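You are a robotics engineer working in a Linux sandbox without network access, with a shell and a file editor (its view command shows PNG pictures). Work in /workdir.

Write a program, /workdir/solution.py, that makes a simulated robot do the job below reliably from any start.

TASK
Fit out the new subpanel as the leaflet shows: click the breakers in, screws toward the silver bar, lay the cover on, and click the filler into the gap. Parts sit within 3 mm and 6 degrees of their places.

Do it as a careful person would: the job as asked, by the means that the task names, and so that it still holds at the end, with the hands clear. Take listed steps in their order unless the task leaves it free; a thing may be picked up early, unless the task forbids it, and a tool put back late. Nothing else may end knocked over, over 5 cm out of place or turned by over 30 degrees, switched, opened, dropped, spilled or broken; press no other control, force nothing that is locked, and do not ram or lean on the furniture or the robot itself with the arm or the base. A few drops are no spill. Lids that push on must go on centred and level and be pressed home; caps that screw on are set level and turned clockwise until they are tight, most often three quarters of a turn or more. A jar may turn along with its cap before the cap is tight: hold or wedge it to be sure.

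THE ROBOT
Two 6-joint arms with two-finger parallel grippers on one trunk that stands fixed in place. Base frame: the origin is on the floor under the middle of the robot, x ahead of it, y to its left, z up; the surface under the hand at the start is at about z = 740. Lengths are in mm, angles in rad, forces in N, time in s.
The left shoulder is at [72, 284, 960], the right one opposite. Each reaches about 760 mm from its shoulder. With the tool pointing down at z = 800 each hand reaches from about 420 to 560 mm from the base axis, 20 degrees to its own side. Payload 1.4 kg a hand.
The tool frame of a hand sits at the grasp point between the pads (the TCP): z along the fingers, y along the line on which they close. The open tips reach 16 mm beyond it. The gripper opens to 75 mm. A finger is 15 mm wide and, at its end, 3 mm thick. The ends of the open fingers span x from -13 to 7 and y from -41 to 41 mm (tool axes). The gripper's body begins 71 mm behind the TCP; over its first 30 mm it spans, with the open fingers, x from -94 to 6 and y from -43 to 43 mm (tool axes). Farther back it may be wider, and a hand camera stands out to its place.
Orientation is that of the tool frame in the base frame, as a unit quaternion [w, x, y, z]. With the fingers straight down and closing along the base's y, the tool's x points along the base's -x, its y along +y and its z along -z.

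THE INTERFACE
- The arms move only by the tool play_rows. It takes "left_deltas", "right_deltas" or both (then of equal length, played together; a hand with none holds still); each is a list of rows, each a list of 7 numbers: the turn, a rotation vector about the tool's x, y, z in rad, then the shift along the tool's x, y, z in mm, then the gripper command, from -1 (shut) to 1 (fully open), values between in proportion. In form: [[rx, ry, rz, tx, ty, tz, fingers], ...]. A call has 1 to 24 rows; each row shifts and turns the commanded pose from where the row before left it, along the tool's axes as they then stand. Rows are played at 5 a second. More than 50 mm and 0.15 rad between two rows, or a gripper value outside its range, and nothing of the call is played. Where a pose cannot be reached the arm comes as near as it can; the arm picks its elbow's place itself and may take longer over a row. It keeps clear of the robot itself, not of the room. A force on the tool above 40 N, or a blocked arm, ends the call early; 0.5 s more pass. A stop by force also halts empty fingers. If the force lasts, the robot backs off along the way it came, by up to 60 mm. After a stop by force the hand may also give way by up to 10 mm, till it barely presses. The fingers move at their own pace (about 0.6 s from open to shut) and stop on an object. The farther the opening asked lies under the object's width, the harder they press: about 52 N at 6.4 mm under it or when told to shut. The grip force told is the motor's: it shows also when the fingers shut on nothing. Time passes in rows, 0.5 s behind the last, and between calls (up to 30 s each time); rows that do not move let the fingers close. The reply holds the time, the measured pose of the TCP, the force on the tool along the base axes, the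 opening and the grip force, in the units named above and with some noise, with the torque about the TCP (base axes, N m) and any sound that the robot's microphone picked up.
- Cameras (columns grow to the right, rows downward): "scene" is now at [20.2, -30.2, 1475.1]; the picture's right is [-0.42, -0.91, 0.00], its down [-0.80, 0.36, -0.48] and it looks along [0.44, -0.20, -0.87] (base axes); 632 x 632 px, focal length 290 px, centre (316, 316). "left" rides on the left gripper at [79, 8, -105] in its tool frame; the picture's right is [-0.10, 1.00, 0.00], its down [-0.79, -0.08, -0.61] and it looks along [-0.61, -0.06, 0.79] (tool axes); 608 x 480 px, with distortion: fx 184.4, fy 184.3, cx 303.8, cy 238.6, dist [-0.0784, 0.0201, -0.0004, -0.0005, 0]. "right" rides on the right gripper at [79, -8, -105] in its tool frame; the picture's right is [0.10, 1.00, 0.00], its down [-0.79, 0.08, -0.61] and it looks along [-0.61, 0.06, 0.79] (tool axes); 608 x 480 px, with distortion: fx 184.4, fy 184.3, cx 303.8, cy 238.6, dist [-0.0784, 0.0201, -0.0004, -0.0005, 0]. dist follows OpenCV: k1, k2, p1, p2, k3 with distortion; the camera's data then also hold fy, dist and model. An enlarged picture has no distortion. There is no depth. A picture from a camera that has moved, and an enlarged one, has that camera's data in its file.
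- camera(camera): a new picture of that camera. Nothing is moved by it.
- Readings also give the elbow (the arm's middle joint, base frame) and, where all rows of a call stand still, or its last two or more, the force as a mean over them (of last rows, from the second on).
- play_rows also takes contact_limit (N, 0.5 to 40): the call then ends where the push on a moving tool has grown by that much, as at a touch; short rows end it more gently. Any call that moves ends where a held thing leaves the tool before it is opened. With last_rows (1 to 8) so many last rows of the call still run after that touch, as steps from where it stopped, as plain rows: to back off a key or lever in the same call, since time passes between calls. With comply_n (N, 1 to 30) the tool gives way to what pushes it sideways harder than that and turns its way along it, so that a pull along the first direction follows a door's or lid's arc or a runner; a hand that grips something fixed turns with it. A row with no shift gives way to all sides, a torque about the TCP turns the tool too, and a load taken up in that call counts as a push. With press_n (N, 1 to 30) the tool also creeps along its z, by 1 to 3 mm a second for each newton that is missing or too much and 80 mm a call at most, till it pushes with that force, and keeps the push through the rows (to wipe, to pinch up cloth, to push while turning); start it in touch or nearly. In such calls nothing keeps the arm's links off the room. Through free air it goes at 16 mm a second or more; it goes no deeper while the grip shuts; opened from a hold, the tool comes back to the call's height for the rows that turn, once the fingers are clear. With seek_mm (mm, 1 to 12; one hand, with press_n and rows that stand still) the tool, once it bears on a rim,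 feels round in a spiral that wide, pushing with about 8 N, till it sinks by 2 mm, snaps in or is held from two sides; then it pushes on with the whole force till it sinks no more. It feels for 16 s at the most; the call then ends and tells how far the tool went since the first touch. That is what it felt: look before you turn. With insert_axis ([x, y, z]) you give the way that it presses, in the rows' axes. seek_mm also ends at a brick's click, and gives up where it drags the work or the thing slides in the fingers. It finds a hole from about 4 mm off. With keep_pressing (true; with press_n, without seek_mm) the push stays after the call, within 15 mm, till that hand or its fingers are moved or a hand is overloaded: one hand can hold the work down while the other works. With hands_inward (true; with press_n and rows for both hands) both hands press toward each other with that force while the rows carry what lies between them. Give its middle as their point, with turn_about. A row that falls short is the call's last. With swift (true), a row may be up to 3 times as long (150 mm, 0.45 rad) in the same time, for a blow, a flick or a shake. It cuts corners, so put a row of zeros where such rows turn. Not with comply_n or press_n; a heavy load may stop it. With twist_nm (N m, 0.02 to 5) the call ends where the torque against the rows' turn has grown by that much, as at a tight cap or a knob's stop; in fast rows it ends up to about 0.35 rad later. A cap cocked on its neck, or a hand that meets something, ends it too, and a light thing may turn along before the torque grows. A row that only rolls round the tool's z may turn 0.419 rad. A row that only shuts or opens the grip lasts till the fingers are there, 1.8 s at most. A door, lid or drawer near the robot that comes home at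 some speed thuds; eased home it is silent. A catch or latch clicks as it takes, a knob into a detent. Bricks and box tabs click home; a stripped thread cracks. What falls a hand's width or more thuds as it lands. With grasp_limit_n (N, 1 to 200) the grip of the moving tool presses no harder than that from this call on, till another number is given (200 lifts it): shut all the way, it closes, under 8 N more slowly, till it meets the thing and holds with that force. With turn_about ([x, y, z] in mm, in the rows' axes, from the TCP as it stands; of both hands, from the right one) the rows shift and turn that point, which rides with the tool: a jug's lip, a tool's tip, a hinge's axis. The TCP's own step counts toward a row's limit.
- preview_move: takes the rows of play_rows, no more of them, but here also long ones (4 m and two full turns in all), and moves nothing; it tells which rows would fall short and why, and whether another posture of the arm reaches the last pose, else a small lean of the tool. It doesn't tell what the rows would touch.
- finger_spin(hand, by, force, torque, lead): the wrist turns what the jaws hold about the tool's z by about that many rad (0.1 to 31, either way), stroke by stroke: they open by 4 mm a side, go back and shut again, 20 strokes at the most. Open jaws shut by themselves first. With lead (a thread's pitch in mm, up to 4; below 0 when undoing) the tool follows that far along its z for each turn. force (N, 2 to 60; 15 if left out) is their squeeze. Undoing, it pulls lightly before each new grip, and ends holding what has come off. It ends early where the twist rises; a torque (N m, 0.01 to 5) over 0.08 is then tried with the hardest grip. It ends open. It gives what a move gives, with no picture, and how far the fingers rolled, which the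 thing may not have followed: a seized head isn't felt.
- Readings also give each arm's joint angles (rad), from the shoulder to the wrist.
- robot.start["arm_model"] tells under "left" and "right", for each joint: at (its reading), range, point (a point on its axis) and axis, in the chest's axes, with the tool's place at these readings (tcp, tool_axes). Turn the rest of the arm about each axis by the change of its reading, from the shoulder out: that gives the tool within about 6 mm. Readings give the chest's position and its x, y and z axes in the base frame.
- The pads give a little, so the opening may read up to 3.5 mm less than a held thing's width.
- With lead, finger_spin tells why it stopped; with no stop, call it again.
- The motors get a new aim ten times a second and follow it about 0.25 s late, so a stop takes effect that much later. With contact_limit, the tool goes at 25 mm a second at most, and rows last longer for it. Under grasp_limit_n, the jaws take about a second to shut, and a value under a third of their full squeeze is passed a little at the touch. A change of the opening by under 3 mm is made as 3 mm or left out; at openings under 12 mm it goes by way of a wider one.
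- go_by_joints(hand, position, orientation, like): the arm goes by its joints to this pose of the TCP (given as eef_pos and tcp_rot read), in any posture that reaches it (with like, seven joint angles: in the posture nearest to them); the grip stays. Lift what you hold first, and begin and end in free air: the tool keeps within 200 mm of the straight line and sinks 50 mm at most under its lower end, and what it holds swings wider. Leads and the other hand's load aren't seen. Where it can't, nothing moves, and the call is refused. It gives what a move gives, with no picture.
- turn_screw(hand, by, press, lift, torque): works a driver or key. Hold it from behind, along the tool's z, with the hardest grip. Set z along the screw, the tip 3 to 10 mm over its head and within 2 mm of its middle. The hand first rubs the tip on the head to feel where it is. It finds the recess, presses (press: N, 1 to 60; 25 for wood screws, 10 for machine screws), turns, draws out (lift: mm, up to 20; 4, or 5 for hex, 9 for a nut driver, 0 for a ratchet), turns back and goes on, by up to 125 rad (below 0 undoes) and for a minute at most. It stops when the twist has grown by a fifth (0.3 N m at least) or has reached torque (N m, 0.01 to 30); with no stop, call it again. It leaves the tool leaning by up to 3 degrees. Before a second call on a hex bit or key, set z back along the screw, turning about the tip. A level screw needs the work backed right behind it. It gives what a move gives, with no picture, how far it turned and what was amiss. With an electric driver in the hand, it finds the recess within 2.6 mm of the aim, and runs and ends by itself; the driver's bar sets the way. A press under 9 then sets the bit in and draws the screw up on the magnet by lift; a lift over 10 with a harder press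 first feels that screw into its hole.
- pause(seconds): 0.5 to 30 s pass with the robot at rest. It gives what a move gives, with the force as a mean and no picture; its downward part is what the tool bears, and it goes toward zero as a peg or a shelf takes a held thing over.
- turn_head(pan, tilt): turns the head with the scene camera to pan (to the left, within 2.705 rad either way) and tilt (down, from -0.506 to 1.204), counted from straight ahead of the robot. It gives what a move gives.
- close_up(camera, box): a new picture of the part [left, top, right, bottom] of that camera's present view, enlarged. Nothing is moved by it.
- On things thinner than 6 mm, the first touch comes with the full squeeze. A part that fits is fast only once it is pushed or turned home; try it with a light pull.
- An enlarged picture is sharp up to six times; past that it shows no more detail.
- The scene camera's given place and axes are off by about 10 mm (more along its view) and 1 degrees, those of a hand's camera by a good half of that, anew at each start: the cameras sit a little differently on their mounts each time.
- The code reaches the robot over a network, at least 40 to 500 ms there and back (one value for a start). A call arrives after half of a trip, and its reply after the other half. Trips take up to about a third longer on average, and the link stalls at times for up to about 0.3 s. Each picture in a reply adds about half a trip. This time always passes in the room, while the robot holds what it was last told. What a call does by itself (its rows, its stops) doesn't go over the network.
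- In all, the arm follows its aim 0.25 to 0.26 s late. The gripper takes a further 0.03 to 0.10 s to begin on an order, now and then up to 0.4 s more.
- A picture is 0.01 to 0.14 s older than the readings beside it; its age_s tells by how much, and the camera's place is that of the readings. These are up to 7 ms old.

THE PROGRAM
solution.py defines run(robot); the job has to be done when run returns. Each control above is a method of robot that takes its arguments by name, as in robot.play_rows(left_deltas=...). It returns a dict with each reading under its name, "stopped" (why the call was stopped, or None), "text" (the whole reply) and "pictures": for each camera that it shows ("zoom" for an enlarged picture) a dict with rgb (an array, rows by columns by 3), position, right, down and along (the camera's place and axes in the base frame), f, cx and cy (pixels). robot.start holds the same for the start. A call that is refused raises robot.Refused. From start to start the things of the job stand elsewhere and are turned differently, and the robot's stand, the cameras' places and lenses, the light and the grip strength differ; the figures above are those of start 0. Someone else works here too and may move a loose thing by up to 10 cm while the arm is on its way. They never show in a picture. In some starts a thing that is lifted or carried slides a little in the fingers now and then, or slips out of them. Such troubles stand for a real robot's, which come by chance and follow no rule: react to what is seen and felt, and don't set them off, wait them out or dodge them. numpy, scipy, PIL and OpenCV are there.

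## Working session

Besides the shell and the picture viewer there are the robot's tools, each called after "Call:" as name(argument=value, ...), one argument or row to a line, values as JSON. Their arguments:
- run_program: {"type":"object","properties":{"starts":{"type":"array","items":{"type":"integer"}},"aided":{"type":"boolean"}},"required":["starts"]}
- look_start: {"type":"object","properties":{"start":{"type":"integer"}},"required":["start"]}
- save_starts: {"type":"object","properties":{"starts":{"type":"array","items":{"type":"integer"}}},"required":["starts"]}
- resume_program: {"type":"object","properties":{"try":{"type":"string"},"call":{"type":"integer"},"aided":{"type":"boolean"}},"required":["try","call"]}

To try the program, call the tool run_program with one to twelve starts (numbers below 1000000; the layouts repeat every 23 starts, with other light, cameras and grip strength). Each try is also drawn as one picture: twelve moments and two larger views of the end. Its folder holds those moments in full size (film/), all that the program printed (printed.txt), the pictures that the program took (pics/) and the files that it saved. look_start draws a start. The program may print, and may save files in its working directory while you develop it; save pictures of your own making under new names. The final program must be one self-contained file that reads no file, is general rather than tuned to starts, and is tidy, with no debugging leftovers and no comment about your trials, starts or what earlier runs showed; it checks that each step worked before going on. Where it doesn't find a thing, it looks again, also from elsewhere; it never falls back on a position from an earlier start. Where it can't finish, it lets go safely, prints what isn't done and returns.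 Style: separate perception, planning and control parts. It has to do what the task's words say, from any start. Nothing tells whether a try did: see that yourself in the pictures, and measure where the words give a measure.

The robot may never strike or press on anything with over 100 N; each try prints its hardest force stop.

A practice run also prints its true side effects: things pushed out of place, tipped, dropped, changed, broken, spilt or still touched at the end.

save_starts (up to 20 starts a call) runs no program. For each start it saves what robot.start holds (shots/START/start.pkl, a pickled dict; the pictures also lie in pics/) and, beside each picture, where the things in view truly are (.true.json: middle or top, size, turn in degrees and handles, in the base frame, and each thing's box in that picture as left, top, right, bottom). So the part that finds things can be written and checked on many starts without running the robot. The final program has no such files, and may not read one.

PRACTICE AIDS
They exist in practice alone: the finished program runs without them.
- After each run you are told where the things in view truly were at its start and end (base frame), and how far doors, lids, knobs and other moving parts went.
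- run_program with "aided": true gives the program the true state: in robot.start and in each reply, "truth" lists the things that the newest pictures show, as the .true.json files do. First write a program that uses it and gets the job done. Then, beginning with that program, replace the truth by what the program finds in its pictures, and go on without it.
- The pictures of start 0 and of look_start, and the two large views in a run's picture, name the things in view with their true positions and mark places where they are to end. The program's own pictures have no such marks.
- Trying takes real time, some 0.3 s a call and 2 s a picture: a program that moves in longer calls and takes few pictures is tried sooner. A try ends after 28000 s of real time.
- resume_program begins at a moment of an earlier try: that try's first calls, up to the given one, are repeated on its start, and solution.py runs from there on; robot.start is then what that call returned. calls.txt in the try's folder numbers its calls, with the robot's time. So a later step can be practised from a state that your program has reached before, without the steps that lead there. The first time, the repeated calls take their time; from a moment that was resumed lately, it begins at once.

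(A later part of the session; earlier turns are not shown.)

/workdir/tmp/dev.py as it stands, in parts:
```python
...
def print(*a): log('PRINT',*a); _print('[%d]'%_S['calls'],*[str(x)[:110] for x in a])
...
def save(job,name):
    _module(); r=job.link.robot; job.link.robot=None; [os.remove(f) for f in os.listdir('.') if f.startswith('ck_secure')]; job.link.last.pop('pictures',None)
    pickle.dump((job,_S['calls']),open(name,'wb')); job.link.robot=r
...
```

View /workdir/runs/067_start40/film.png

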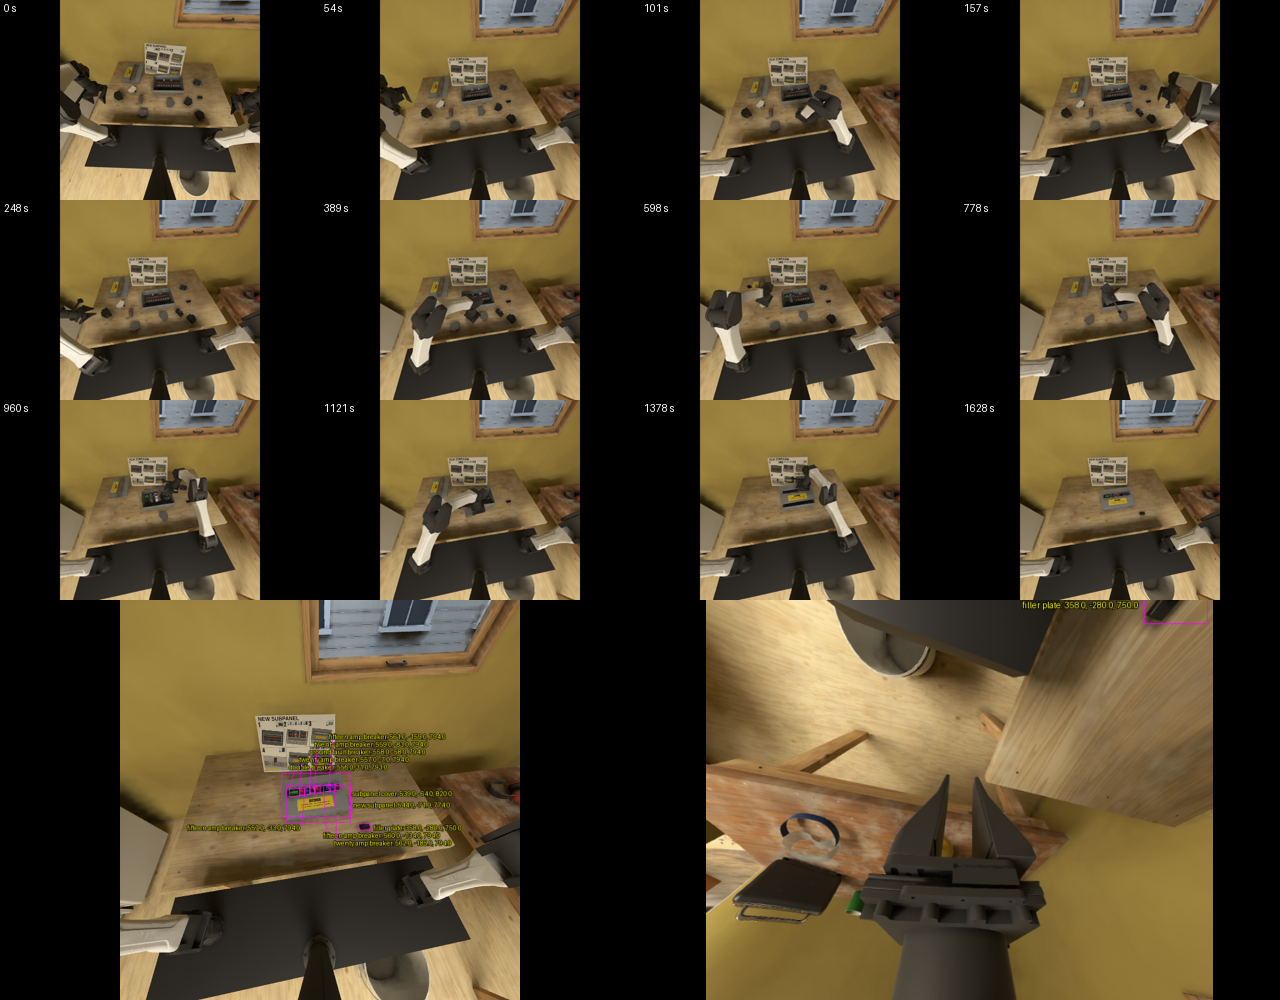

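```bash
cd /workdir; ls runs/067_start40 runs/067_start40/film; ls runs/067_start40/pics | wc -l; ls runs/067_start40/pics | tail -60 | tr '\n' ' '; cut -c1-230 runs/067_start40/calls.txt | sed -n 1020,1110p
```

```text
runs/067_start40:
calls.txt
film
film.png
pics
printed.txt
solution.py

runs/067_start40/film:
00_0s.png
01_54s.png
02_101s.png
03_157s.png
04_248s.png
05_389s.png
06_598s.png
07_778s.png
08_960s.png
09_1121s.png
10_1378s.png
11_1628s.png
614
855_zoom.json 855_zoom.png 856_zoom.json 856_zoom.png 857_zoom.json 857_zoom.png 861_zoom.json 861_zoom.png 864_zoom.json 864_zoom.png 868_zoom.json 868_zoom.png 874_zoom.json 874_zoom.png 883_zoom.json 883_zoom.png 889_zoom.json 889_zoom.png 892_zoom.json 892_zoom.png 899_zoom.json 899_zoom.png 903_zoom.json 903_zoom.png 916_zoom.json 916_zoom.png 918_zoom.json 918_zoom.png 921_zoom.json 921_zoom.png 928_zoom.json 928_zoom.png 933_zoom.json 933_zoom.png 934_zoom.json 934_zoom.png 939_zoom.json 939_zoom.png 944_zoom.json 944_zoom.png 967_zoom.json 967_zoom.png 968_zoom.json 968_zoom.png 969_zoom.json 969_zoom.png 970_zoom.json 970_zoom.png 971_zoom.json 971_zoom.png 972_zoom.json 972_zoom.png 973_zoom.json 973_zoom.png 974_zoom.json 974_zoom.png 977_zoom.json 977_zoom.png 979_zoom.json 979_zoom.png 1020 1394.7 s play_rows
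1021 1395.6 s play_rows
1022 1396.4 s play_rows
1023 1397.3 s play_rows
1024 1398.2 s play_rows
1025 1399.1 s play_rows
1026 1399.9 s play_rows
1027 1400.8 s play_rows
1028 1401.6 s play_rows
1029 1402.5 s play_rows
1030 1403.3 s play_rows
1031 1404.2 s play_rows
1032 1405.0 s play_rows
1033 1407.5 s play_rows
1034 1409.5 s play_rows
1035 1414.6 s play_rows
1036 1416.9 s play_rows
1037 1418.0 s turn_head
1038 1418.1 s close_up
1039 1418.4 s close_up
1040 1418.6 s close_up
1041 1418.8 s close_up
1042 1419.0 s close_up
1043 1419.3 s close_up
1044 1419.5 s close_up
1045 1419.7 s close_up
1046 1427.2 s play_rows
1047 1431.9 s play_rows
1048 1432.0 s close_up
1049 1433.6 s play_rows
1050 1434.6 s play_rows
1051 1434.8 s close_up
1052 1436.5 s play_rows
1053 1437.4 s play_rows
1054 1438.2 s play_rows
1055 1439.1 s play_rows
1056 1440.5 s play_rows
1057 1442.0 s play_rows
1058 1442.1 s close_up
1059 1445.5 s play_rows
1060 1448.6 s play_rows
1061 1450.1 s play_rows
1062 1450.3 s close_up
1063 1451.3 s close_up
1064 1452.3 s play_rows
1065 1453.3 s play_rows
1066 1455.1 s play_rows
1067 1456.0 s play_rows
1068 1456.1 s close_up
1069 1457.9 s play_rows
1070 1458.7 s play_rows
1071 1460.0 s play_rows
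1072 1460.8 s play_rows
1073 1461.7 s play_rows
1074 1461.8 s close_up
1075 1463.6 s play_rows
1076 1464.5 s play_rows
1077 1465.3 s play_rows
1078 1466.2 s play_rows
1079 1467.0 s play_rows
1080 1467.9 s play_rows
1081 1468.7 s play_rows
1082 1469.6 s play_rows
1083 1470.4 s play_rows
1084 1471.3 s play_rows
1085 1472.1 s play_rows
1086 1473.2 s play_rows
1087 1474.2 s play_rows
1088 1475.1 s play_rows
1089 1476.0 s play_rows
1090 1476.8 s play_rows
1091 1477.7 s play_rows
1092 1478.5 s play_rows
1093 1479.4 s play_rows
1094 1480.2 s play_rows
1095 1481.1 s play_rows
1096 1481.9 s play_rows
1097 1484.6 s play_rows
1098 1489.0 s play_rows
1099 1491.5 s play_rows
1100 1492.7 s turn_head
1101 1492.8 s close_up
1102 1493.0 s close_up
1103 1493.2 s close_up
1104 1493.4 s close_up
1105 1493.7 s close_up
1106 1493.9 s close_up
1107 1494.2 s close_up
1108 1494.4 s close_up
1109 1510.7 s play_rows
1110 1512.2 s play_rows
```

```bash
cd /workdir && cat > p.py <<'P'
import sys,glob
from PIL import Image, ImageDraw
run=glob.glob(f'/workdir/runs/{sys.argv[1]}*')[0]; cols=int(sys.argv[2]); W=int(sys.argv[3]); ids=[]
for a in sys.argv[4:]:
    if '-' in a: x,y=a.split('-'); ids+=range(int(x),int(y)+1)
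    else: ids.append(int(a))
fs=[(i,f) for i in ids for f in glob.glob(f'{run}/pics/{i:03d}_*.png')]; H=int(W*480/608)
M=Image.new('RGB',(W*min(cols,len(fs)),H*((len(fs)+cols-1)//cols)))
for k,(i,f) in enumerate(fs):
    im=Image.open(f).convert('RGB').resize((W,H),Image.LANCZOS); ImageDraw.Draw(im).text((4,4),str(i),fill=(255,0,0)); M.paste(im,((k%cols)*W,(k//cols)*H))
M.save('/workdir/tmp/a.png'); print([i for i,_ in fs])
P
python p.py 067_start40 3 560 1062 1063 1068 1074 1102 1106; grep -v "play_rows\|close_up" runs/067_start40/calls.txt | tail; sed -n 1,232p src/g_robot.py
```

```text
[1102]
705 983.7 s turn_head
795 1091.2 s turn_head
909 1246.2 s turn_head
1037 1418.0 s turn_head
1100 1492.7 s turn_head
1111 1513.3 s turn_head
1122 1531.9 s turn_head
1131 1547.3 s turn_head
1142 1566.2 s turn_head
1153 1584.2 s turn_head
# ======================================================================================
# Control: the link to the robot and its arms
# ======================================================================================

class Setback(Exception):
    """A step went otherwise than planned, so the table has to be looked over again."""


class Link:
    """Makes the calls, keeps the newest readings and counts the catches heard to take and to let go."""

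    def __init__(self, robot):
        self.robot, self.last, self.clicks = robot, dict(robot.start), 0

    def call(self, name, **arguments):
        try:
            reply = getattr(self.robot, name)(**arguments)
        except self.robot.Refused as refusal:
            raise Setback(f"{name} was refused: {refusal}") from None
        self.last.update(reply)
        heard = " ".join(line for line in reply["text"].splitlines() if line.startswith("heard"))
        self.clicks += heard.count("snap") - heard.count("pop")
        return reply

    def picture(self, camera, box=None):
        if box is None:
            return View(self.call("camera", camera=camera)["pictures"][camera])
        return View(self.call("close_up", camera=camera, box=[float(b) for b in box])["pictures"]["zoom"])


class Head:
    """The scene camera, whose true place is learnt along with the rest."""

    def __init__(self, link, belief):
        self.link, self.belief = link, belief
        self.part = belief.add(np.r_[10, 10, 14, np.radians([1, 1, 1])])

    def tiles(self):
        self.link.call("turn_head", pan=-0.15, tilt=0.95)
        return [self.link.picture("scene", [left, top, left + 170, top + 170])
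                for top in (178, 332) for left in (0, 154, 308, 462)]

    def overview(self):
        view = self.link.picture("scene")
        self.aim(view)
        return view

    def close_up(self, points):
        whole = self.overview()
        view = self.link.picture("scene", zoom_box(whole, apply(inv(whole.T), points), 1 / 6))
        self.aim(view)
        return view

    def aim(self, view):
        self.position = view.told[:3, 3]
        view.T = nudged(view.told, self.belief.mean[self.part], self.position)

    def errors(self, pivot):
        return transport(pivot - self.position)

    def screens(self, view, but):
        return NO_SOLIDS


class Arm:
    """One arm. Poses are true ones; the errors of its readings are learnt from its camera."""

    OFFSETS = np.radians([0.5, 0.5, 0.8, 2.2, 2.0, 2.0])
    SAG = np.radians([0, 0.5, 1.0, 4.0, 4.0, 0]) / 1000
    BASE = np.array([10.0, 8.0, 4.0])
    LOCAL = np.r_[2.5, 2.5, 2.5, np.radians([0.7, 0.7, 0.7])]
    SOFTNESS = np.array([3.5, 3.3, 2.2, 30, 28, 80]) * 1e-6

    def __init__(self, link, belief, side):
        self.link, self.belief, self.side = link, belief, side
        self.kin = Kinematics(link.last["arm_model"][side], np.array(link.last["chest position"]))
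        self.lens = View(link.last["pictures"][side])
        self.mount_told = self.mount = inv(self.reading()) @ self.lens.told
        self.part = belief.add(np.r_[self.OFFSETS, self.SAG, self.BASE, self.LOCAL],
                               np.r_[np.zeros(6), self.SAG, np.zeros(9)])
        self.last_seen = self.joints()
        self.opening, self.load, self.grasp, self.hold = OPEN, None, None, None

    def read(self, key):
        return self.link.last[f"{self.side}_{key}"]

    def reading(self):
        w, x, y, z = self.read("tcp_rot")
        return pose(Rotation.from_quat([x, y, z, w]).as_matrix(), self.read("eef_pos"))

    def joints(self):
        return np.array(self.read("joint angles"))[Kinematics.JOINTS]

    def error_matrix(self, q, T):
        """The tool's twist for each unknown: joint offsets, sag, the arm's place and a local rest."""
        J = self.kin.jacobian(q)
        lever = -(transport(T[:3, :3] @ [-38, 0, -120]) @ J)[2]
        return np.hstack([J, J * lever, np.eye(6, 3), np.eye(6) * self.memory(q)])

    def memory(self, q):
        return np.exp(-np.linalg.norm(q - self.last_seen))

    def errors(self, pivot):
        T = self.reading()
        return transport(pivot - T[:3, 3]) @ self.error_matrix(self.joints(), T)

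    def corrected(self, T, q):
        return nudged(T, self.error_matrix(q, T) @ self.belief.mean[self.part], T[:3, 3])

    def pose(self):
        return self.corrected(self.reading(), self.joints())

    def order_for(self, T):
        """The reading at which the tool is truly at T."""
        order = T
        for _ in range(3):
            order = T @ inv(self.corrected(order, self.kin.inverse(order[None])[0][0])) @ order
        return order

    def base_shift(self):
        return self.belief.mean[self.part[12:15]]

    def solve(self, poses):
        """True joint angles, spare reach, spare turn and skeleton for a stack of poses."""
        q, reach, skeleton = self.kin.inverse(shifted(poses, -self.base_shift()))
        turn = np.minimum(self.kin.spare_turn(q), self.kin.spare_turn(q - self.belief.mean[self.part[:6]]))
        return q, reach, turn, skeleton + self.base_shift()

    def place(self, q):
        return shifted(self.kin.forward(q), self.base_shift())

    def snapshot(self, box=None):
        view = self.link.picture(self.side, box)
        q = self.joints()
        self.belief.fade(self.part[15:], self.memory(q), self.LOCAL)
        self.last_seen = q
        view.tool_told = view.told @ inv(self.mount_told)
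        self.aim(view)
        return view

    def aim(self, view):
        """Put the newest picture's camera where it is now believed to be."""
        view.tool = self.corrected(view.tool_told, self.last_seen)
        view.T = view.tool @ self.mount

    def screens(self, view, but):
        """The solids of the hand and its load."""
        solids = moved_solids(hand_solids(self.read("finger_gap")), view.tool)
        if self.load is None or self.load is but:
            return solids
        return np.concatenate([solids, moved_solids(self.load.shape.solids, view.tool @ self.hold, 1.0)])

    def grip_value(self):
        return float(np.clip(2 * self.opening / OPEN - 1, -1, 1))

    def rows(self, poses, step=40.0, turn=7.0):
        rows, A = [], self.reading()
        for T in poses:
            start, goal = A, self.order_for(T)
            distance, angle = gap(start, goal)
            count = max(1, int(np.ceil(max(distance / step, angle / turn))))
            for k in range(count):
                B = blend(start, goal, (k + 1) / count)
                move, A = inv(A) @ B, B
                rows.append([*rotvec(move[:3, :3]).tolist(), *move[:3, 3].tolist(), self.grip_value()])
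        return rows

    def play(self, rows, **options):
        """Play rows. Gives whether they ended early at a touch."""
        while rows:
            stopped = self.link.call("play_rows", **{f"{self.side}_deltas": rows[:24]}, **options)["stopped"] or ""
            rows = rows[24:]
            if self.load and ("left the tool" in stopped or self.read("finger_gap") < self.grasp.narrowest - 0.5):
                lost, self.load, self.opening = self.load, None, self.grasp.opening
                lost.lose(self.pose()[:3, 3])
                for _ in range(2):
                    self.link.call("play_rows", **{f"{self.side}_deltas": [[0.0] * 6 + [self.grip_value()]] * 3})
                raise Setback(f"the {lost.kind} slipped out of the fingers")
            if "as much as was asked" in stopped:
                return True
            if stopped:
                raise Setback(f"the {self.side} arm was held up")
        return False

    def still(self, count):
        self.play([[0.0] * 6 + [self.grip_value()]] * count)

    def follow(self, poses, step=40.0, turn=7.0, **options):
        return self.play(self.rows(poses, step, turn), **options)

    def shift(self, vector, step=12.0):
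        self.follow([shifted(self.pose(), vector)], step)

    def settle(self, T, shift=0.6, turn=0.5, tries=3):
        for _ in range(tries):
            distance, angle = gap(self.pose(), T)
            if distance < shift and angle < turn:
                break
            self.follow([T], 12)

    def feel_down(self, T, near=6.0, beyond=0.0):
        """Go down to a pose, the last part in short steps, till the tool is held up. Gives the height left."""
        height = lambda: self.pose()[2, 3] - T[2, 3]
        free = np.clip(self.read("force")[2], -2, 1)
        if height() > near + 4:
            self.follow([raised(T, near)], 5, contact_limit=22)
        for _ in range(30):
            if self.read("force")[2] > free + 7.5 or height() < 1 - beyond:
                break
            self.follow([raised(T, max(height() - 3.5, -beyond))])
        return height()

    def bear(self, force):
        """Change the command toward a push straight down through the load, and no other force or torque."""
        T, J = self.pose(), self.kin.jacobian(self.joints())
        lever = np.zeros(3) if self.load is None else T[:3, :3] @ apply(self.hold, self.load.shape.middle)
        wanted = force * np.r_[EZ, np.cross(lever, EZ)]
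        felt = np.r_[self.read("force"), 1000 * np.array(self.read("wrist_torque"))]
        self.follow([nudged(T, 0.8 * J @ (self.SOFTNESS * (J.T @ (felt - wanted))), T[:3, 3])], 15, 3)

    def relax(self):
        """Take all push away, so that the tool does not spring when it lets go."""
        self.bear(0)
        for _ in range(4):
            self.bear(-1)
            if abs(self.read("force")[2] + 1) < 2:
                break

    def set_opening(self, opening):
        self.opening = opening
        self.still(3)
```

View /workdir/tmp/a.png

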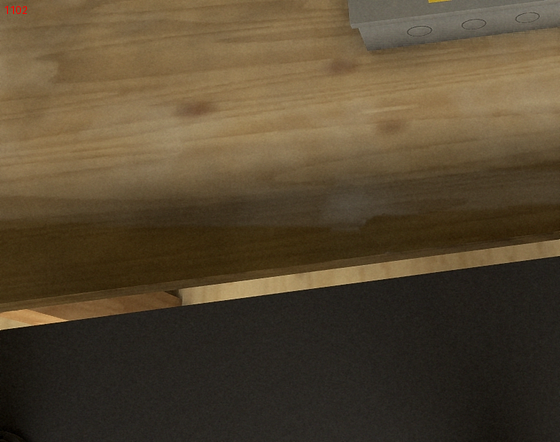

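```bash
cd /workdir && ls runs/067_start40/pics | grep png | sed 's/_.*//' | sort -n | awk '$1>985' | tr '\n' ' '; echo; grep -v play_rows runs/067_start40/calls.txt | awk '$1>985{print $1}' | tr '\n' ' '
```

```text
1006 1008 1011 1018 1024 1037 1043 1046 1056 1064 1065 1071 1076 1097 1098 1099 1100 1101 1102 1103 1104 1107 1110 1117 1121 1122 1128 1134 1161 1162 1163 1164 1165 1166 1167 1168 1172 1173 1174 1175 1176 1177 1178 1179 1184 1185 1186 1187 1188 1189 1190 1191 1193 1194 1195 1196 1197 1198 1199 1200 1204 1205 1206 1207 1208 1209 1210 1211 1215 1216 1217 1218 1219 1220 1221 1222 1226 1233 
988 998 1005 1006 1012 1017 1037 1038 1039 1040 1041 1042 1043 1044 1045 1048 1051 1058 1062 1063 1068 1074 1100 1101 1102 1103 1104 1105 1106 1107 1108 1111 1112 1113 1114 1115 1116 1117 1118 1119 1122 1123 1124 1125 1126 1127 1128 1129 1130 1131 1132 1133 1134 1135 1136 1137 1138 1139 1142 1143 1144 1145 1146 1147 1148 1149 1150 1153 1154 1155 1156 1157 1158 1159 1160 1161 1164 1171 
```

```bash
cd /workdir && python p.py 067_start40 3 560 1076 1117 1121 1122 1128 1134 1099 1163 1174
```

```text
[1076, 1117, 1121, 1122, 1128, 1134, 1099, 1163, 1174]
```

View /workdir/tmp/a.png

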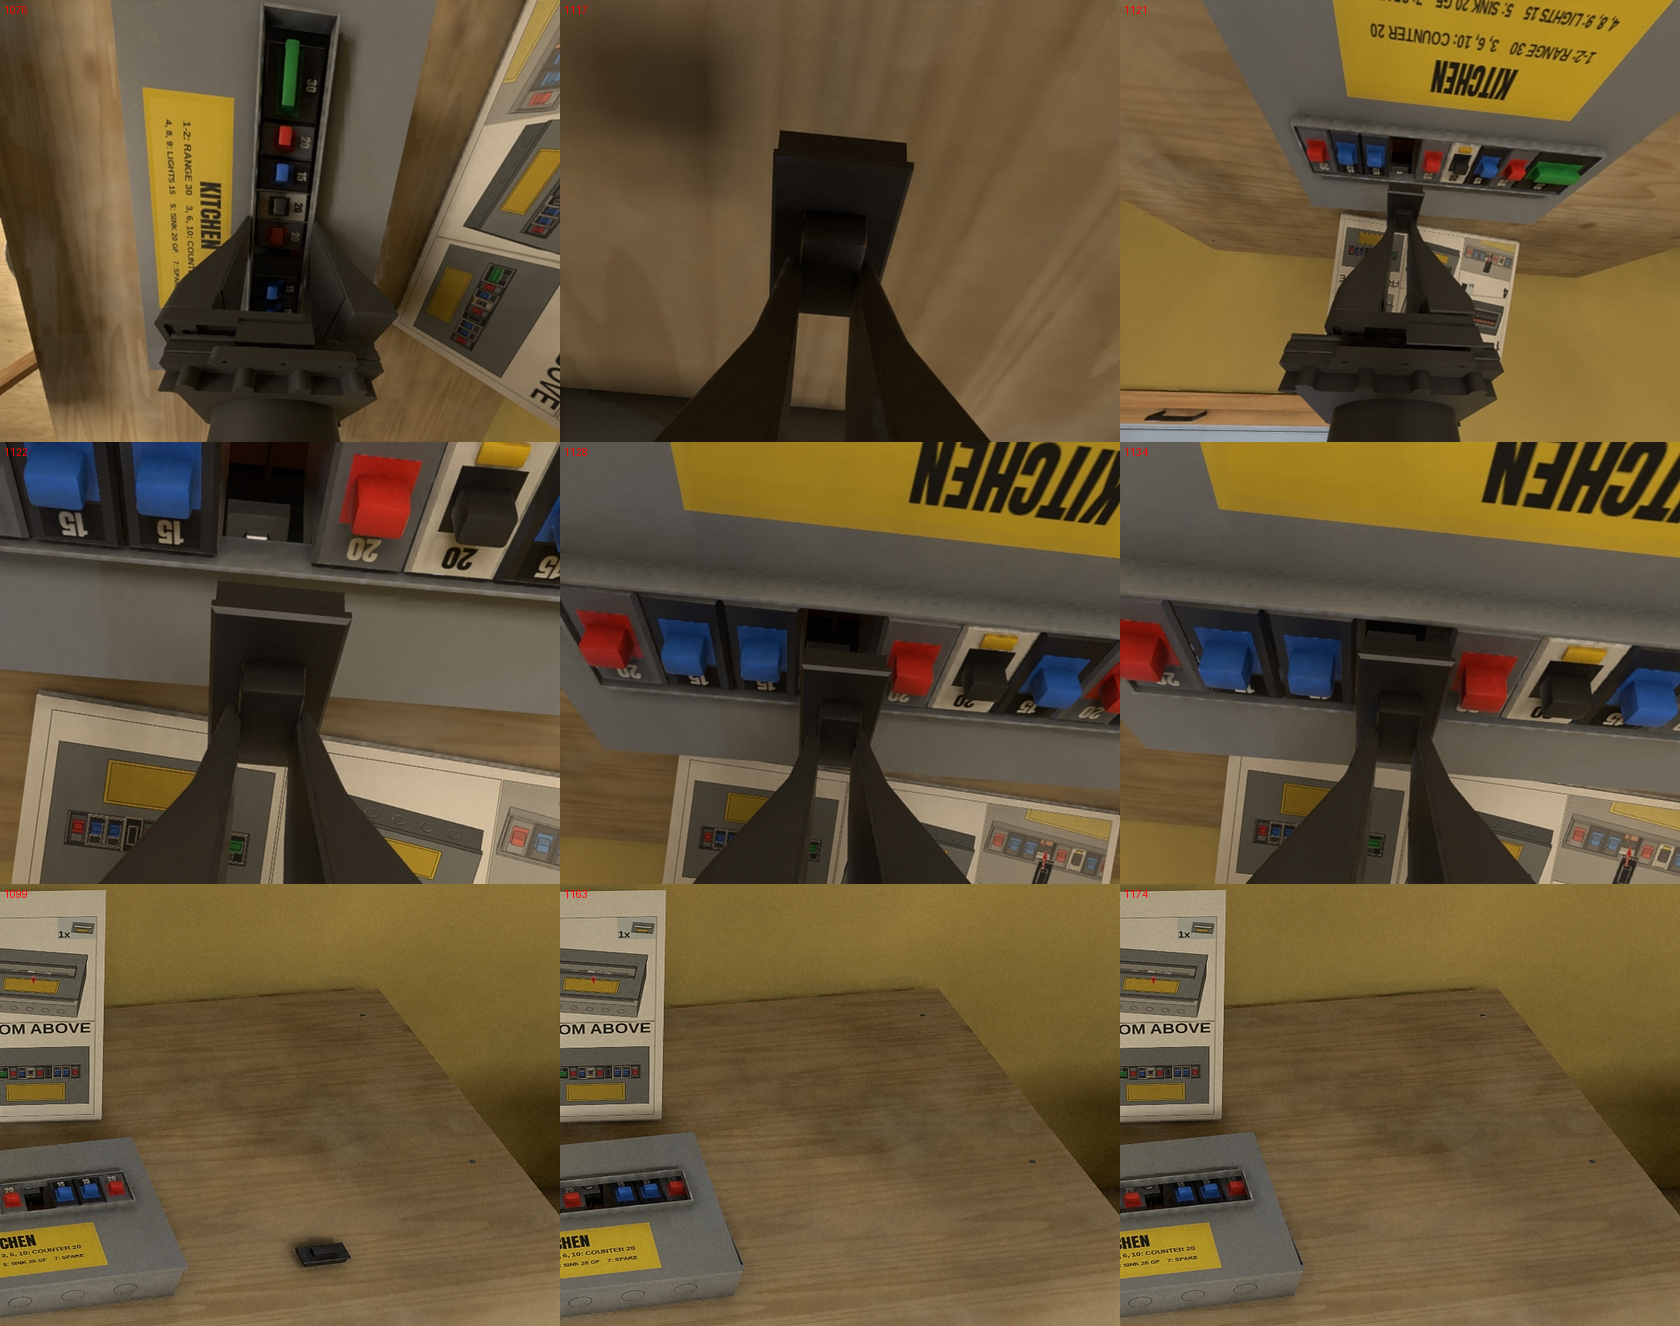

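```bash
cd /workdir && ls runs/067_start52/pics | grep png | sed 's/_.*//' | sort -n | awk '$1>1100' | tr '\n' ' '; echo; grep -v play_rows runs/067_start52/calls.txt | awk '$1>1050{print $1 ($4=="turn_head"?"H":"")}' | tr '\n' ' '; echo; tail -75 runs/067_start52/calls.txt | awk '{printf "%s:%s ", $1,$2}'
```

```text
1102 1103 1111 1117 1137 1138 1139 1140 1141 1142 1143 1144 1146 1149 1157 1159 1160 1167 1174 1204 1205 1210 1216 1244 1245 1252 1258 1287 1288 1294 1301 1331 1332 1338 1345 1375 1376 1377 1378 1379 1380 1381 1382 1386 1387 1393 1399 1427 1428 1434 1440 1469 1470 1471 1472 1473 1474 1475 1476 1480 1481 1487 1493 1522 1523 1528 1534 1564 1565 1571 1576 1609 1610 1622 1628 1664 1674 1676 
1053 1059 1078H 1079 1080 1081 1082 1083 1084 1085 1086 1088 1091 1099 1101 1102 1109 1115 1145 1146 1151 1157 1185 1186 1193 1198 1227 1228 1234 1241 1271 1272 1278 1284 1313H 1314 1315 1316 1317 1318 1319 1320 1321 1325 1326 1332 1338 1366 1367 1372 1378 1406H 1407 1408 1409 1410 1411 1412 1413 1414 1418 1419 1425 1431 1459 1460 1465 1471 1501 1502 1508 1513 1546 1547 1558 1564 1600 1610 1612 
1540:1782.1 1541:1784.1 1542:1785.1 1543:1786.1 1544:1787.1 1545:1787.9 1546:1788.0 1547:1788.9 1548:1789.8 1549:1790.6 1550:1791.4 1551:1792.8 1552:1793.6 1553:1794.6 1554:1795.4 1555:1796.2 1556:1797.0 1557:1797.9 1558:1798.0 1559:1799.6 1560:1800.4 1561:1801.2 1562:1802.4 1563:1803.2 1564:1803.3 1565:1805.0 1566:1805.8 1567:1806.6 1568:1807.4 1569:1808.2 1570:1809.0 1571:1809.8 1572:1810.7 1573:1811.7 1574:1812.4 1575:1813.5 1576:1814.3 1577:1815.3 1578:1816.1 1579:1817.1 1580:1817.9 1581:1818.7 1582:1819.5 1583:1820.5 1584:1821.3 1585:1822.1 1586:1823.1 1587:1824.1 1588:1825.1 1589:1826.1 1590:1826.9 1591:1827.7 1592:1830.2 1593:1831.7 1594:1836.0 1595:1839.0 1596:1857.4 1597:1862.8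 1598:1865.0 1599:1866.4 1600:1866.5 1601:1867.6 1602:1868.4 1603:1869.4 1604:1870.2 1605:1871.0 1606:1871.8 1607:1873.2 1608:1875.0 1609:1876.4 1610:1876.5 1611:1880.1 1612:1880.2 1613:1883.7 1614:1884.7 
```

View /workdir/runs/067_start52/film.png

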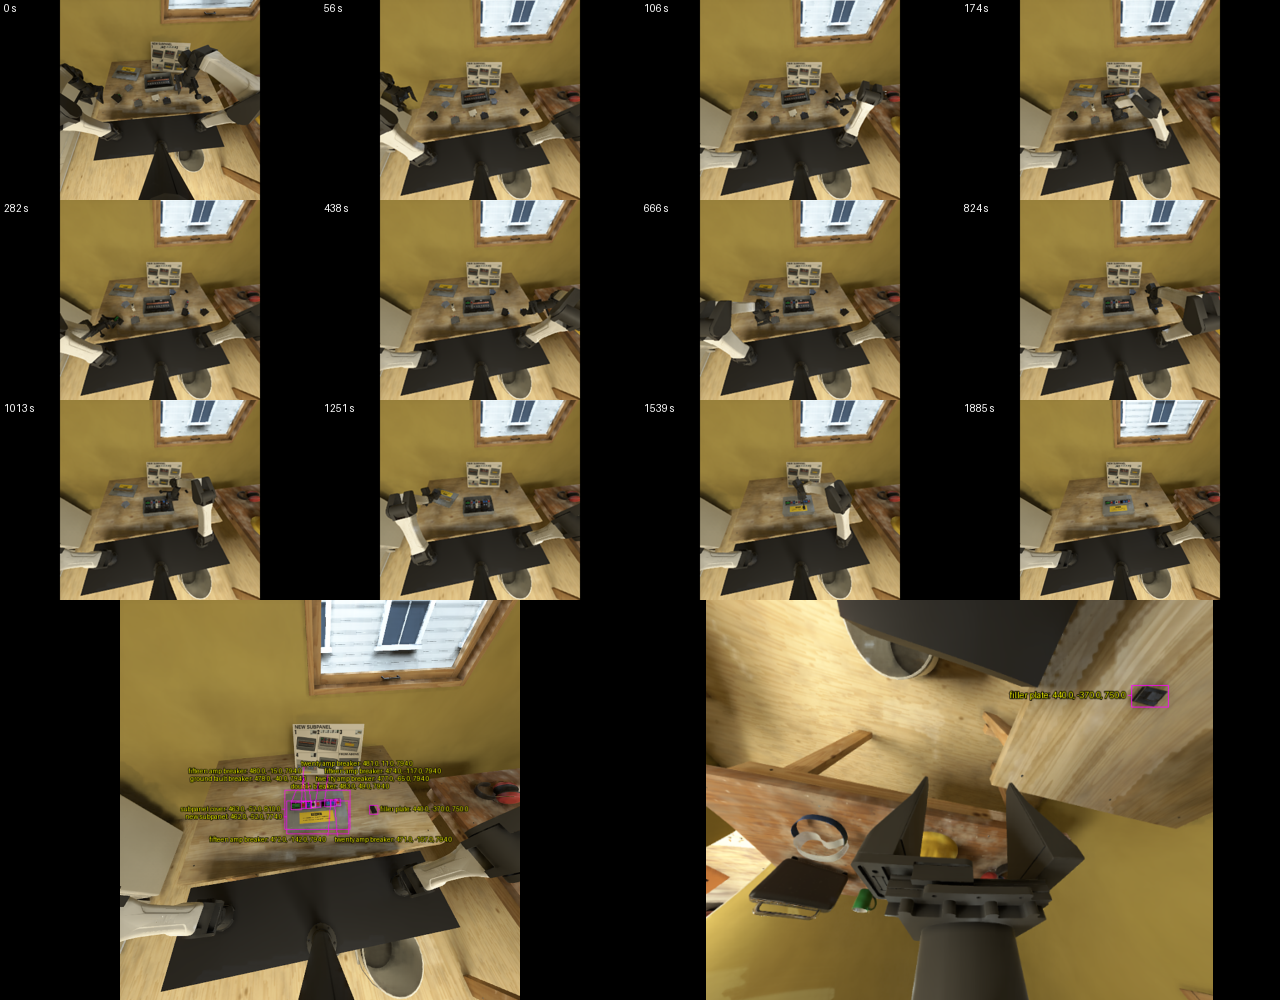

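```bash
cd /workdir && python p.py 067_start52 3 560 1160 1167 1174 1205 1210 1216 1345 1576 1628; cat tmp/dev.py
```

```text
[1160, 1167, 1174, 1205, 1210, 1216, 1345, 1576, 1628]
import pickle,time,os,sys,types,traceback,functools
np.set_printoptions(precision=1,suppress=True,linewidth=200)
CFG=dict(resume=None,stop=None)
_S=dict(n=0,calls=0,job=None,t0=time.time(),tag='')
_F=[]
def log(*a):
    if not _F: _F.append(open('log.txt','w'))
    _print('[%d %.0f]'%(_S['calls'],_S['job'].link.last['time'] if _S['job'] else 0),*a,file=_F[0],flush=True)
import builtins
_print=builtins.print
def print(*a): log('PRINT',*a); _print('[%d]'%_S['calls'],*[str(x)[:110] for x in a])
_call=Link.call
def call(self,name,**k):
    r=_call(self,name,**k); _S['calls']+=1
    if name=='play_rows':
        side='left' if 'left_deltas' in k else 'right'
        heard=[l for l in r['text'].split('\n') if l.startswith('heard')]
        if (r['stopped'] and 'as much as' not in r['stopped']) or heard: log('   !',side,r['stopped'],heard,r[side+'_force'],r[side+'_finger_gap'])
    return r
Link.call=call
_bf=Eyes.best_fit
def best_fit(self,view,shape,T,spread,pivot,solids,slides=()):
    fit=_bf(self,view,shape,T,spread,pivot,solids,slides); _S['fit']=fit
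    if view.width<1000:
        _S['n']+=1
        im=(255*(view.rgb/255.)**.7).astype(np.uint8).copy()
        for p in Edges(view,shape,fit.T,3,solids).pixels: cv2.circle(im,tuple(np.round(p*16).astype(int)),12,(0,255,0),-1,cv2.LINE_AA,4)
        cv2.putText(im,'#%d %s %.2f'%(_S['n'],_S['tag'],fit.score),(5,18),0,.6,(255,0,0),2)
        cv2.imwrite('n%03d.jpg'%_S['n'],im[:,:,::-1],[1,80])
    _S['txt']='#%d sc %.2f least %.2f merit %.2f moved %s %.1fdeg'%(_S['n'],fit.score,fit.quality,fit.merit,twist_between(T,fit.T,pivot)[:3],gap(T,fit.T)[1])
    return fit
Eyes.best_fit=best_fit
_look=Eyes.look
def truth_of(thing,p):
    t=_S['job'].link.last.get('truth')
    if not t: return ''
    t=t['things'] if isinstance(t,dict) else t
    t=[x for x in t if 'centre' in x and (thing.kind.split()[0] in x['name'] if thing.kind!='panel' else x['name']=='new subpanel')]
    if not t: return ' T:unseen'
    x=min(t,key=lambda x:np.linalg.norm(np.array(x['centre'])-p)); d=np.array(x['centre'])-p
    return ' T:%s tilt%s'%(d[:2].round(),x['tilt']) if np.linalg.norm(d[:2])>14 else ''
def look(self,sensor,thing,view=None,least=0.4):
    _S['tag']=thing.kind; v=_look(self,sensor,thing,view,least); x=''
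    if isinstance(thing,Breaker):
        x='sure %.1f %.2f'%(thing.sure_of_ends,thing.sure_of_nose)
        if v is not None and isinstance(sensor,Arm):
            m=colour_misfits(v,thing.shape,thing.T,self.screens(sensor,v,thing)); x+=' col '+' '.join('%s%.1f'%(k[0],m[k]) for k in m)
    log('    look',getattr(sensor,'side','head'),thing.kind,_S['txt'],x,truth_of(thing,thing.middle) if isinstance(sensor,Arm) else '','' if v is not None else 'FAILED'); return v
Eyes.look=look
_lih=Eyes.look_in_hand
def lih(self,arm,view=None,doubt=1.0):
    _S['tag']='hand '+arm.load.kind; v=_lih(self,arm,view,doubt); D=inv(arm.grasp.T)@inv(arm.hold)
    log('    inhand',_S['txt'],'off nominal',D[:3,3],np.degrees(rotvec(D[:3,:3])),'' if v is not None else 'FAILED'); return v
Eyes.look_in_hand=lih
def desc(g):
    if abs(g.T[0,1])>.9 and g.width>20: return 'W%s/%d'%(g.T[1:3,2].round(1),g.area)
    d=g.T[:3,2]; return ('N%+.0f'%np.degrees(np.arctan2(-d[0]-d[1],-d[2])) if g.width<51 else 'H')+'/%d'%g.area
def wrap_(cls,name,before=None,after=None):
    f=getattr(cls,name)
    def g(self,*a,**k):
        if before: before(self,*a,**k)
        r=f(self,*a,**k)
        if after: after(self,r,*a,**k)
        return r
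    setattr(cls,name,g)
wrap_(Hands,'pick',lambda s,a,p,g:log('  pick',a.side,p.kind,desc(g),p.middle))
wrap_(Hands,'let_down',lambda s,a,P:(_S.pop('seat',0),None)[1] or log('  set_down',a.side,apply(P,a.load.shape.middle),P[2,:3]))
wrap_(Hands,'push',lambda s,t,a,dr,tools,e:log('  drag' if dr else '  push',a.side,t.kind,t.middle,'->',apply(e,t.shape.middle),'at',apply(inv(t.T),apply(tools[1],PAD))),lambda s,r,t,*a:log('  pushed to',t.middle,'%.0f'%heading(t.T[:3,0])))
wrap_(Hands,'install',lambda s,a,seat,*r:(_S.update(seat=seat),log('  install',a.side,a.load.kind,desc(a.grasp))))
def rel(a): 
    D=inv(_S['job'].site.panel.T@_S['seat'])@a.pose()@a.hold; return '%s %s'%(D[:3,3],np.degrees(rotvec(D[:3,:3])))
wrap_(Hands,'sight',None,lambda s,r,a,seat:log('    rel',rel(a)))
wrap_(Hands,'lower_into',None,lambda s,r,a,*x:log('    lowered',rel(a),'F',a.read('force')))
wrap_(Hands,'press_home',None,lambda s,r,a,*x:log('    pressed',s.link.clicks,rel(a) if a.load else '','F',a.read('force')))
wrap_(Hands,'press_again',lambda s,a,g,seat:log('  press_again',a.side,desc(g),seat[:3,3]))
wrap_(Arm,'feel_down',None,lambda s,r,*a:log('    feel left %.1f'%r,s.read('force')))
wrap_(Arm,'bear',None,lambda s,r,f:log('      bear %.1f'%f,s.read('force'),s.read('wrist_torque'),rel(s) if s.load is not None and 'seat' in _S else ''))
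wrap_(Job,'look_near',lambda s,p:log('  look_near',p))
wrap_(Arm,'set_opening',None,lambda s,r,o:log('    opening %.0f ->'%o,s.read('finger_gap'),s.read('force')))
wrap_(Job,'look_for_fallen',lambda s,t,p:(_S.update(hunted=t),log('  look_for_fallen',t.kind,t.lost_near)))
_finds=Hunt.finds
def finds(self,seats):
    t0=time.time(); job=_S['job']; r=_finds(self,seats); _S['n']+=1; kind=_S['hunted'].kind
    t=job.link.last.get('truth') or []; t=t['things'] if isinstance(t,dict) else t; t=[x for x in t if 'centre' in x and kind.split()[0] in x['name']]
    v=self.change.view
    pickle.dump(dict(rgb=self.view.rgb,f=self.view.f,centre=self.view.centre,cam=self.view.T,kind=kind,solids=self.solids,spot=self.spot,truth=t,seats=seats,map=(self.change.map*127).astype(np.int8),plan=(v.f,v.centre,v.T),
        blocks=[(b.low,b.high,x.T@b.frame) for x in job.site.placed() for b in x.shape.blocks],found=r),open('h%03d.pkl'%_S['n'],'wb'))
    im=(255*(self.view.rgb/255.)**.7).astype(np.uint8).copy()
    for fs,c in zip(r,((0,255,0),)):
        for p in Edges(self.view,self.shape,fs[1],3,self.solids).pixels: cv2.circle(im,tuple(np.round(p*16).astype(int)),12,c,-1,cv2.LINE_AA,4)
    cv2.imwrite('n%03d.jpg'%_S['n'],im[:,:,::-1],[1,80])
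    t=min(t,key=lambda x:np.linalg.norm(np.array(x['centre'])-self.spot),default=None)
    log('    hunt #%d %.0fs'%(_S['n'],time.time()-t0),self.spot[:2].round(),t and 'T:%s t%.0f'%(np.round(t['centre']),t['tilt']),*['| %.2f %s t%.0f'%(w,apply(T,self.shape.middle).round(),np.degrees(np.arccos(T[2,2]))) for w,T in r[:3]]); return r
Hunt.finds=finds
wrap_(Eyes,'choose',lambda s,a,t,f:_S.update(tag='choose'),lambda s,r,a,t,f:log('    choose',r is not None,t.middle,'t%.0f'%np.degrees(np.arccos(min(t.T[2,2],1))),t.astray))
_follow=Arm.follow
def follow(self,poses,step=40.,turn=7.,**k):
    r=_follow(self,poses,step,turn,**k)
    if len(poses) and step>=40:
        d,a=gap(self.pose(),poses[-1])
        if d>8 or a>3: log('    path end error %.1f mm %.1f deg'%(d,a),self.side,poses[0][:3,3],poses[-1][:3,3],self.pose()[:3,3],len(poses),self.joints().round(2).tolist(),[l for l in self.link.last['text'].split('\n') if not l.startswith(('left','right','chest','head','time'))])
    return r
Arm.follow=follow
_cm=calibrate_mount
def calibrate_mount(arm):
    r=_cm(arm); log('  mount',arm.side,r,(arm.mount-arm.mount_told)[:3,3],'%.1f'%gap(arm.mount,arm.mount_told)[1]); return r
def _module():
    m=types.ModuleType('sol'); m.__dict__.update(globals()); sys.modules['sol']=m
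    for c in list(globals().values()):
        if isinstance(c,type) and c.__module__==__name__: c.__module__='sol'
def save(job,name):
    _module(); r=job.link.robot; job.link.robot=None; [os.remove(f) for f in os.listdir('.') if f.startswith('ck_secure')]; job.link.last.pop('pictures',None)
    pickle.dump((job,_S['calls']),open(name,'wb')); job.link.robot=r
class Stop(Exception): pass
_att=Job.attempt
def attempt(self,step,*a):
    name=step.__name__+''.join('%g'%x for x in a if np.isscalar(x))
    if self.slots and name in ('prepare','make_panel_handy','choose_order'): return True
    log('STEP',name,'real %.0f'%(time.time()-_S['t0'])); save(self,'ck_%s.pkl'%name)
    if name==CFG['stop']: raise Stop
    return _att(self,step,*a)
Job.attempt=attempt
wrap_(Job,'look_round',None,lambda s,r:log('  survey',[(t.kind[:3],t.middle[:2].round().astype(int).tolist()) for t in s.site.placed()]))
def run(robot):
    if CFG.get('main'): _S['job']=job=Job(robot); return CFG['main'](job)
    if isinstance(CFG['resume'],list):
        when=lambda p:[float(l.split()[1][:-1]) for l in open('/workdir/runs/'+p.split('/')[0]+'/log.txt') if 'STEP '+p.split('ck_')[1][:-4]+' ' in l][-1]
        CFG['resume']=min(CFG['resume'],key=lambda p:abs(when(p)-robot.start['time']))
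    if CFG['resume']:
        _module(); job,_S['calls']=pickle.load(open('/workdir/runs/'+CFG['resume'],'rb')); job.link.robot=robot; job.link.last.update(robot.start); job.site.routers.clear()
    else: job=Job(robot)
    _S['job']=job
    try: job.run(); print('FINISHED real %.0f'%(time.time()-_S['t0']))
    except Stop: log('stopped')
    except Exception: log(traceback.format_exc()); _print(traceback.format_exc()[-500:]); save(job,'ck_fail.pkl')
```

View /workdir/tmp/a.png

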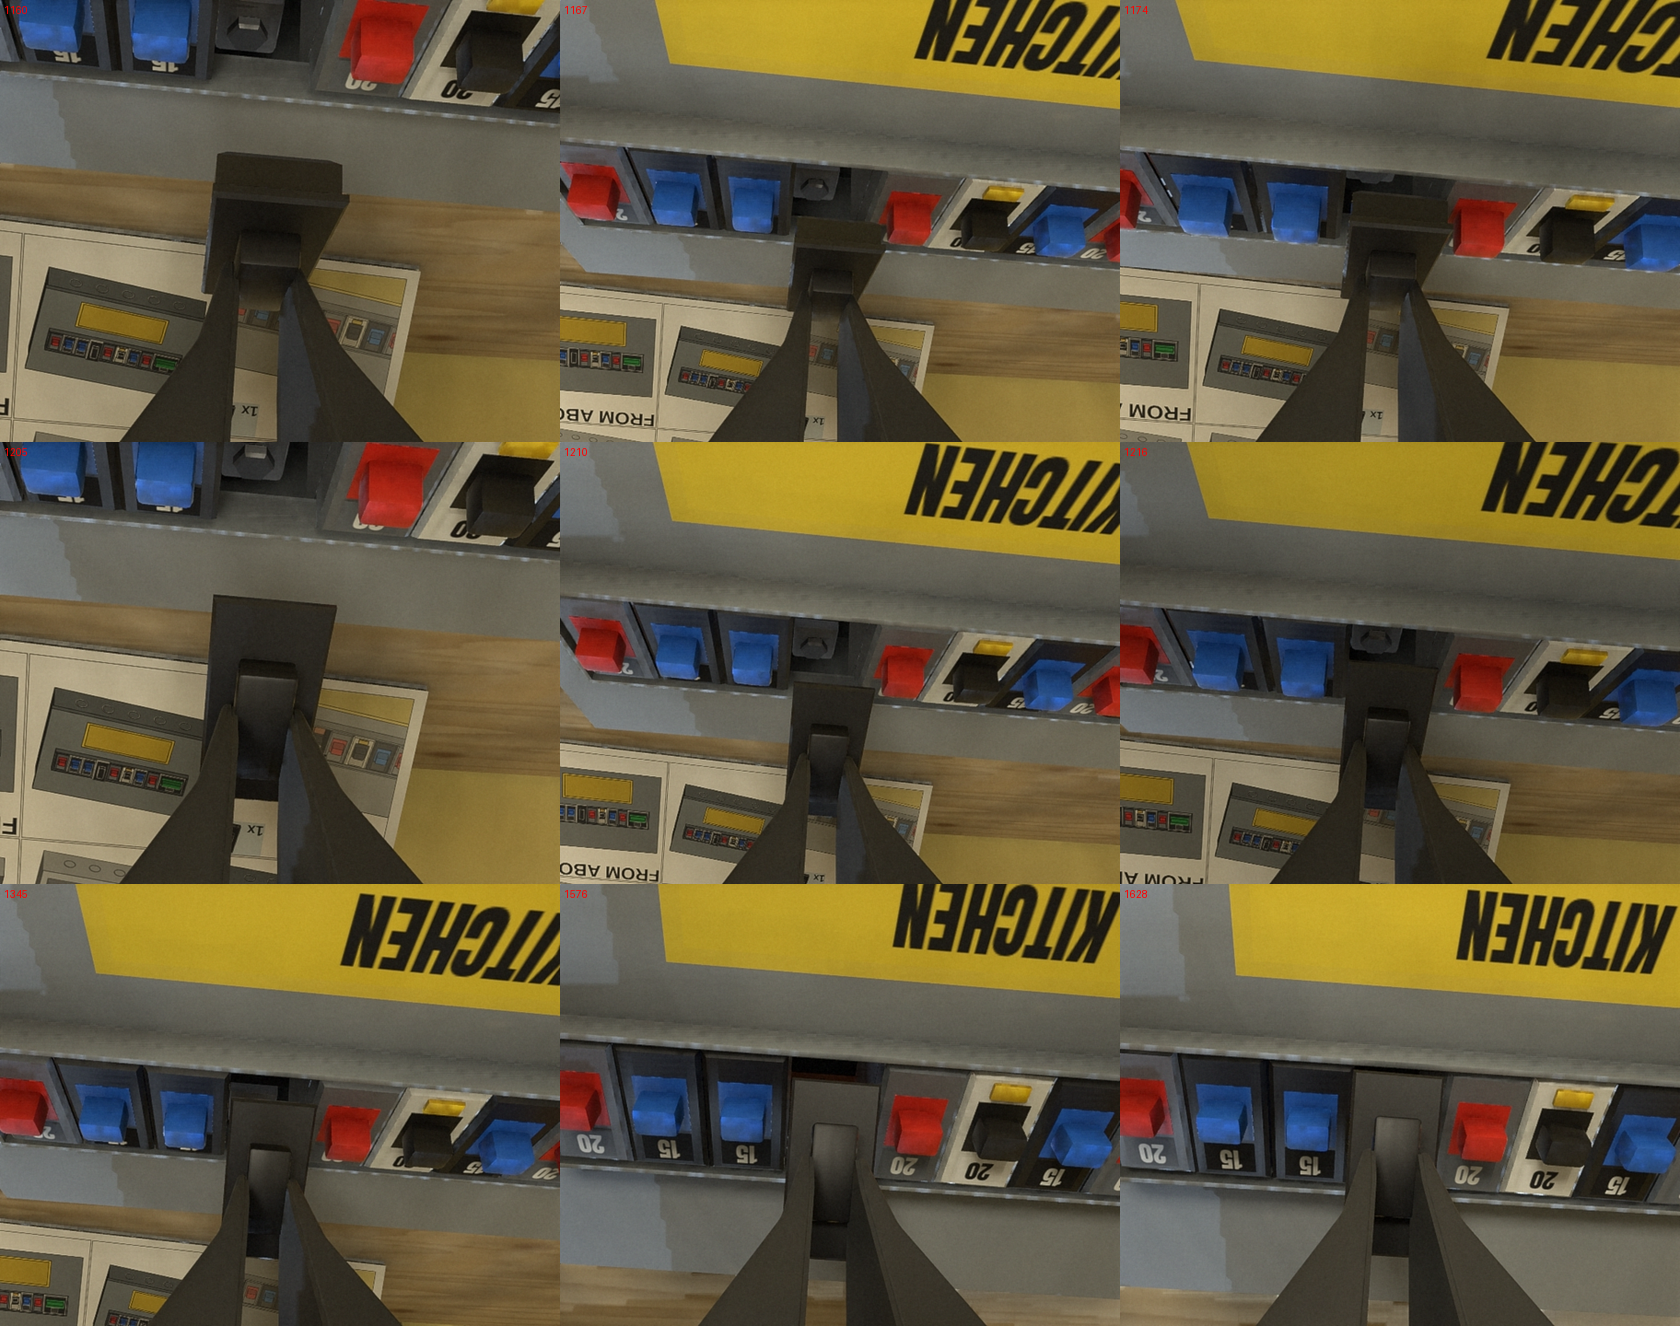

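Call:
save_starts(
  starts=[40,52],
)

```text
shots/40: start.pkl, pics/000_scene.true.json, pics/000_right.true.json, pics/000_left.true.json
shots/52: start.pkl, pics/000_scene.true.json, pics/000_right.true.json, pics/000_left.true.json
```

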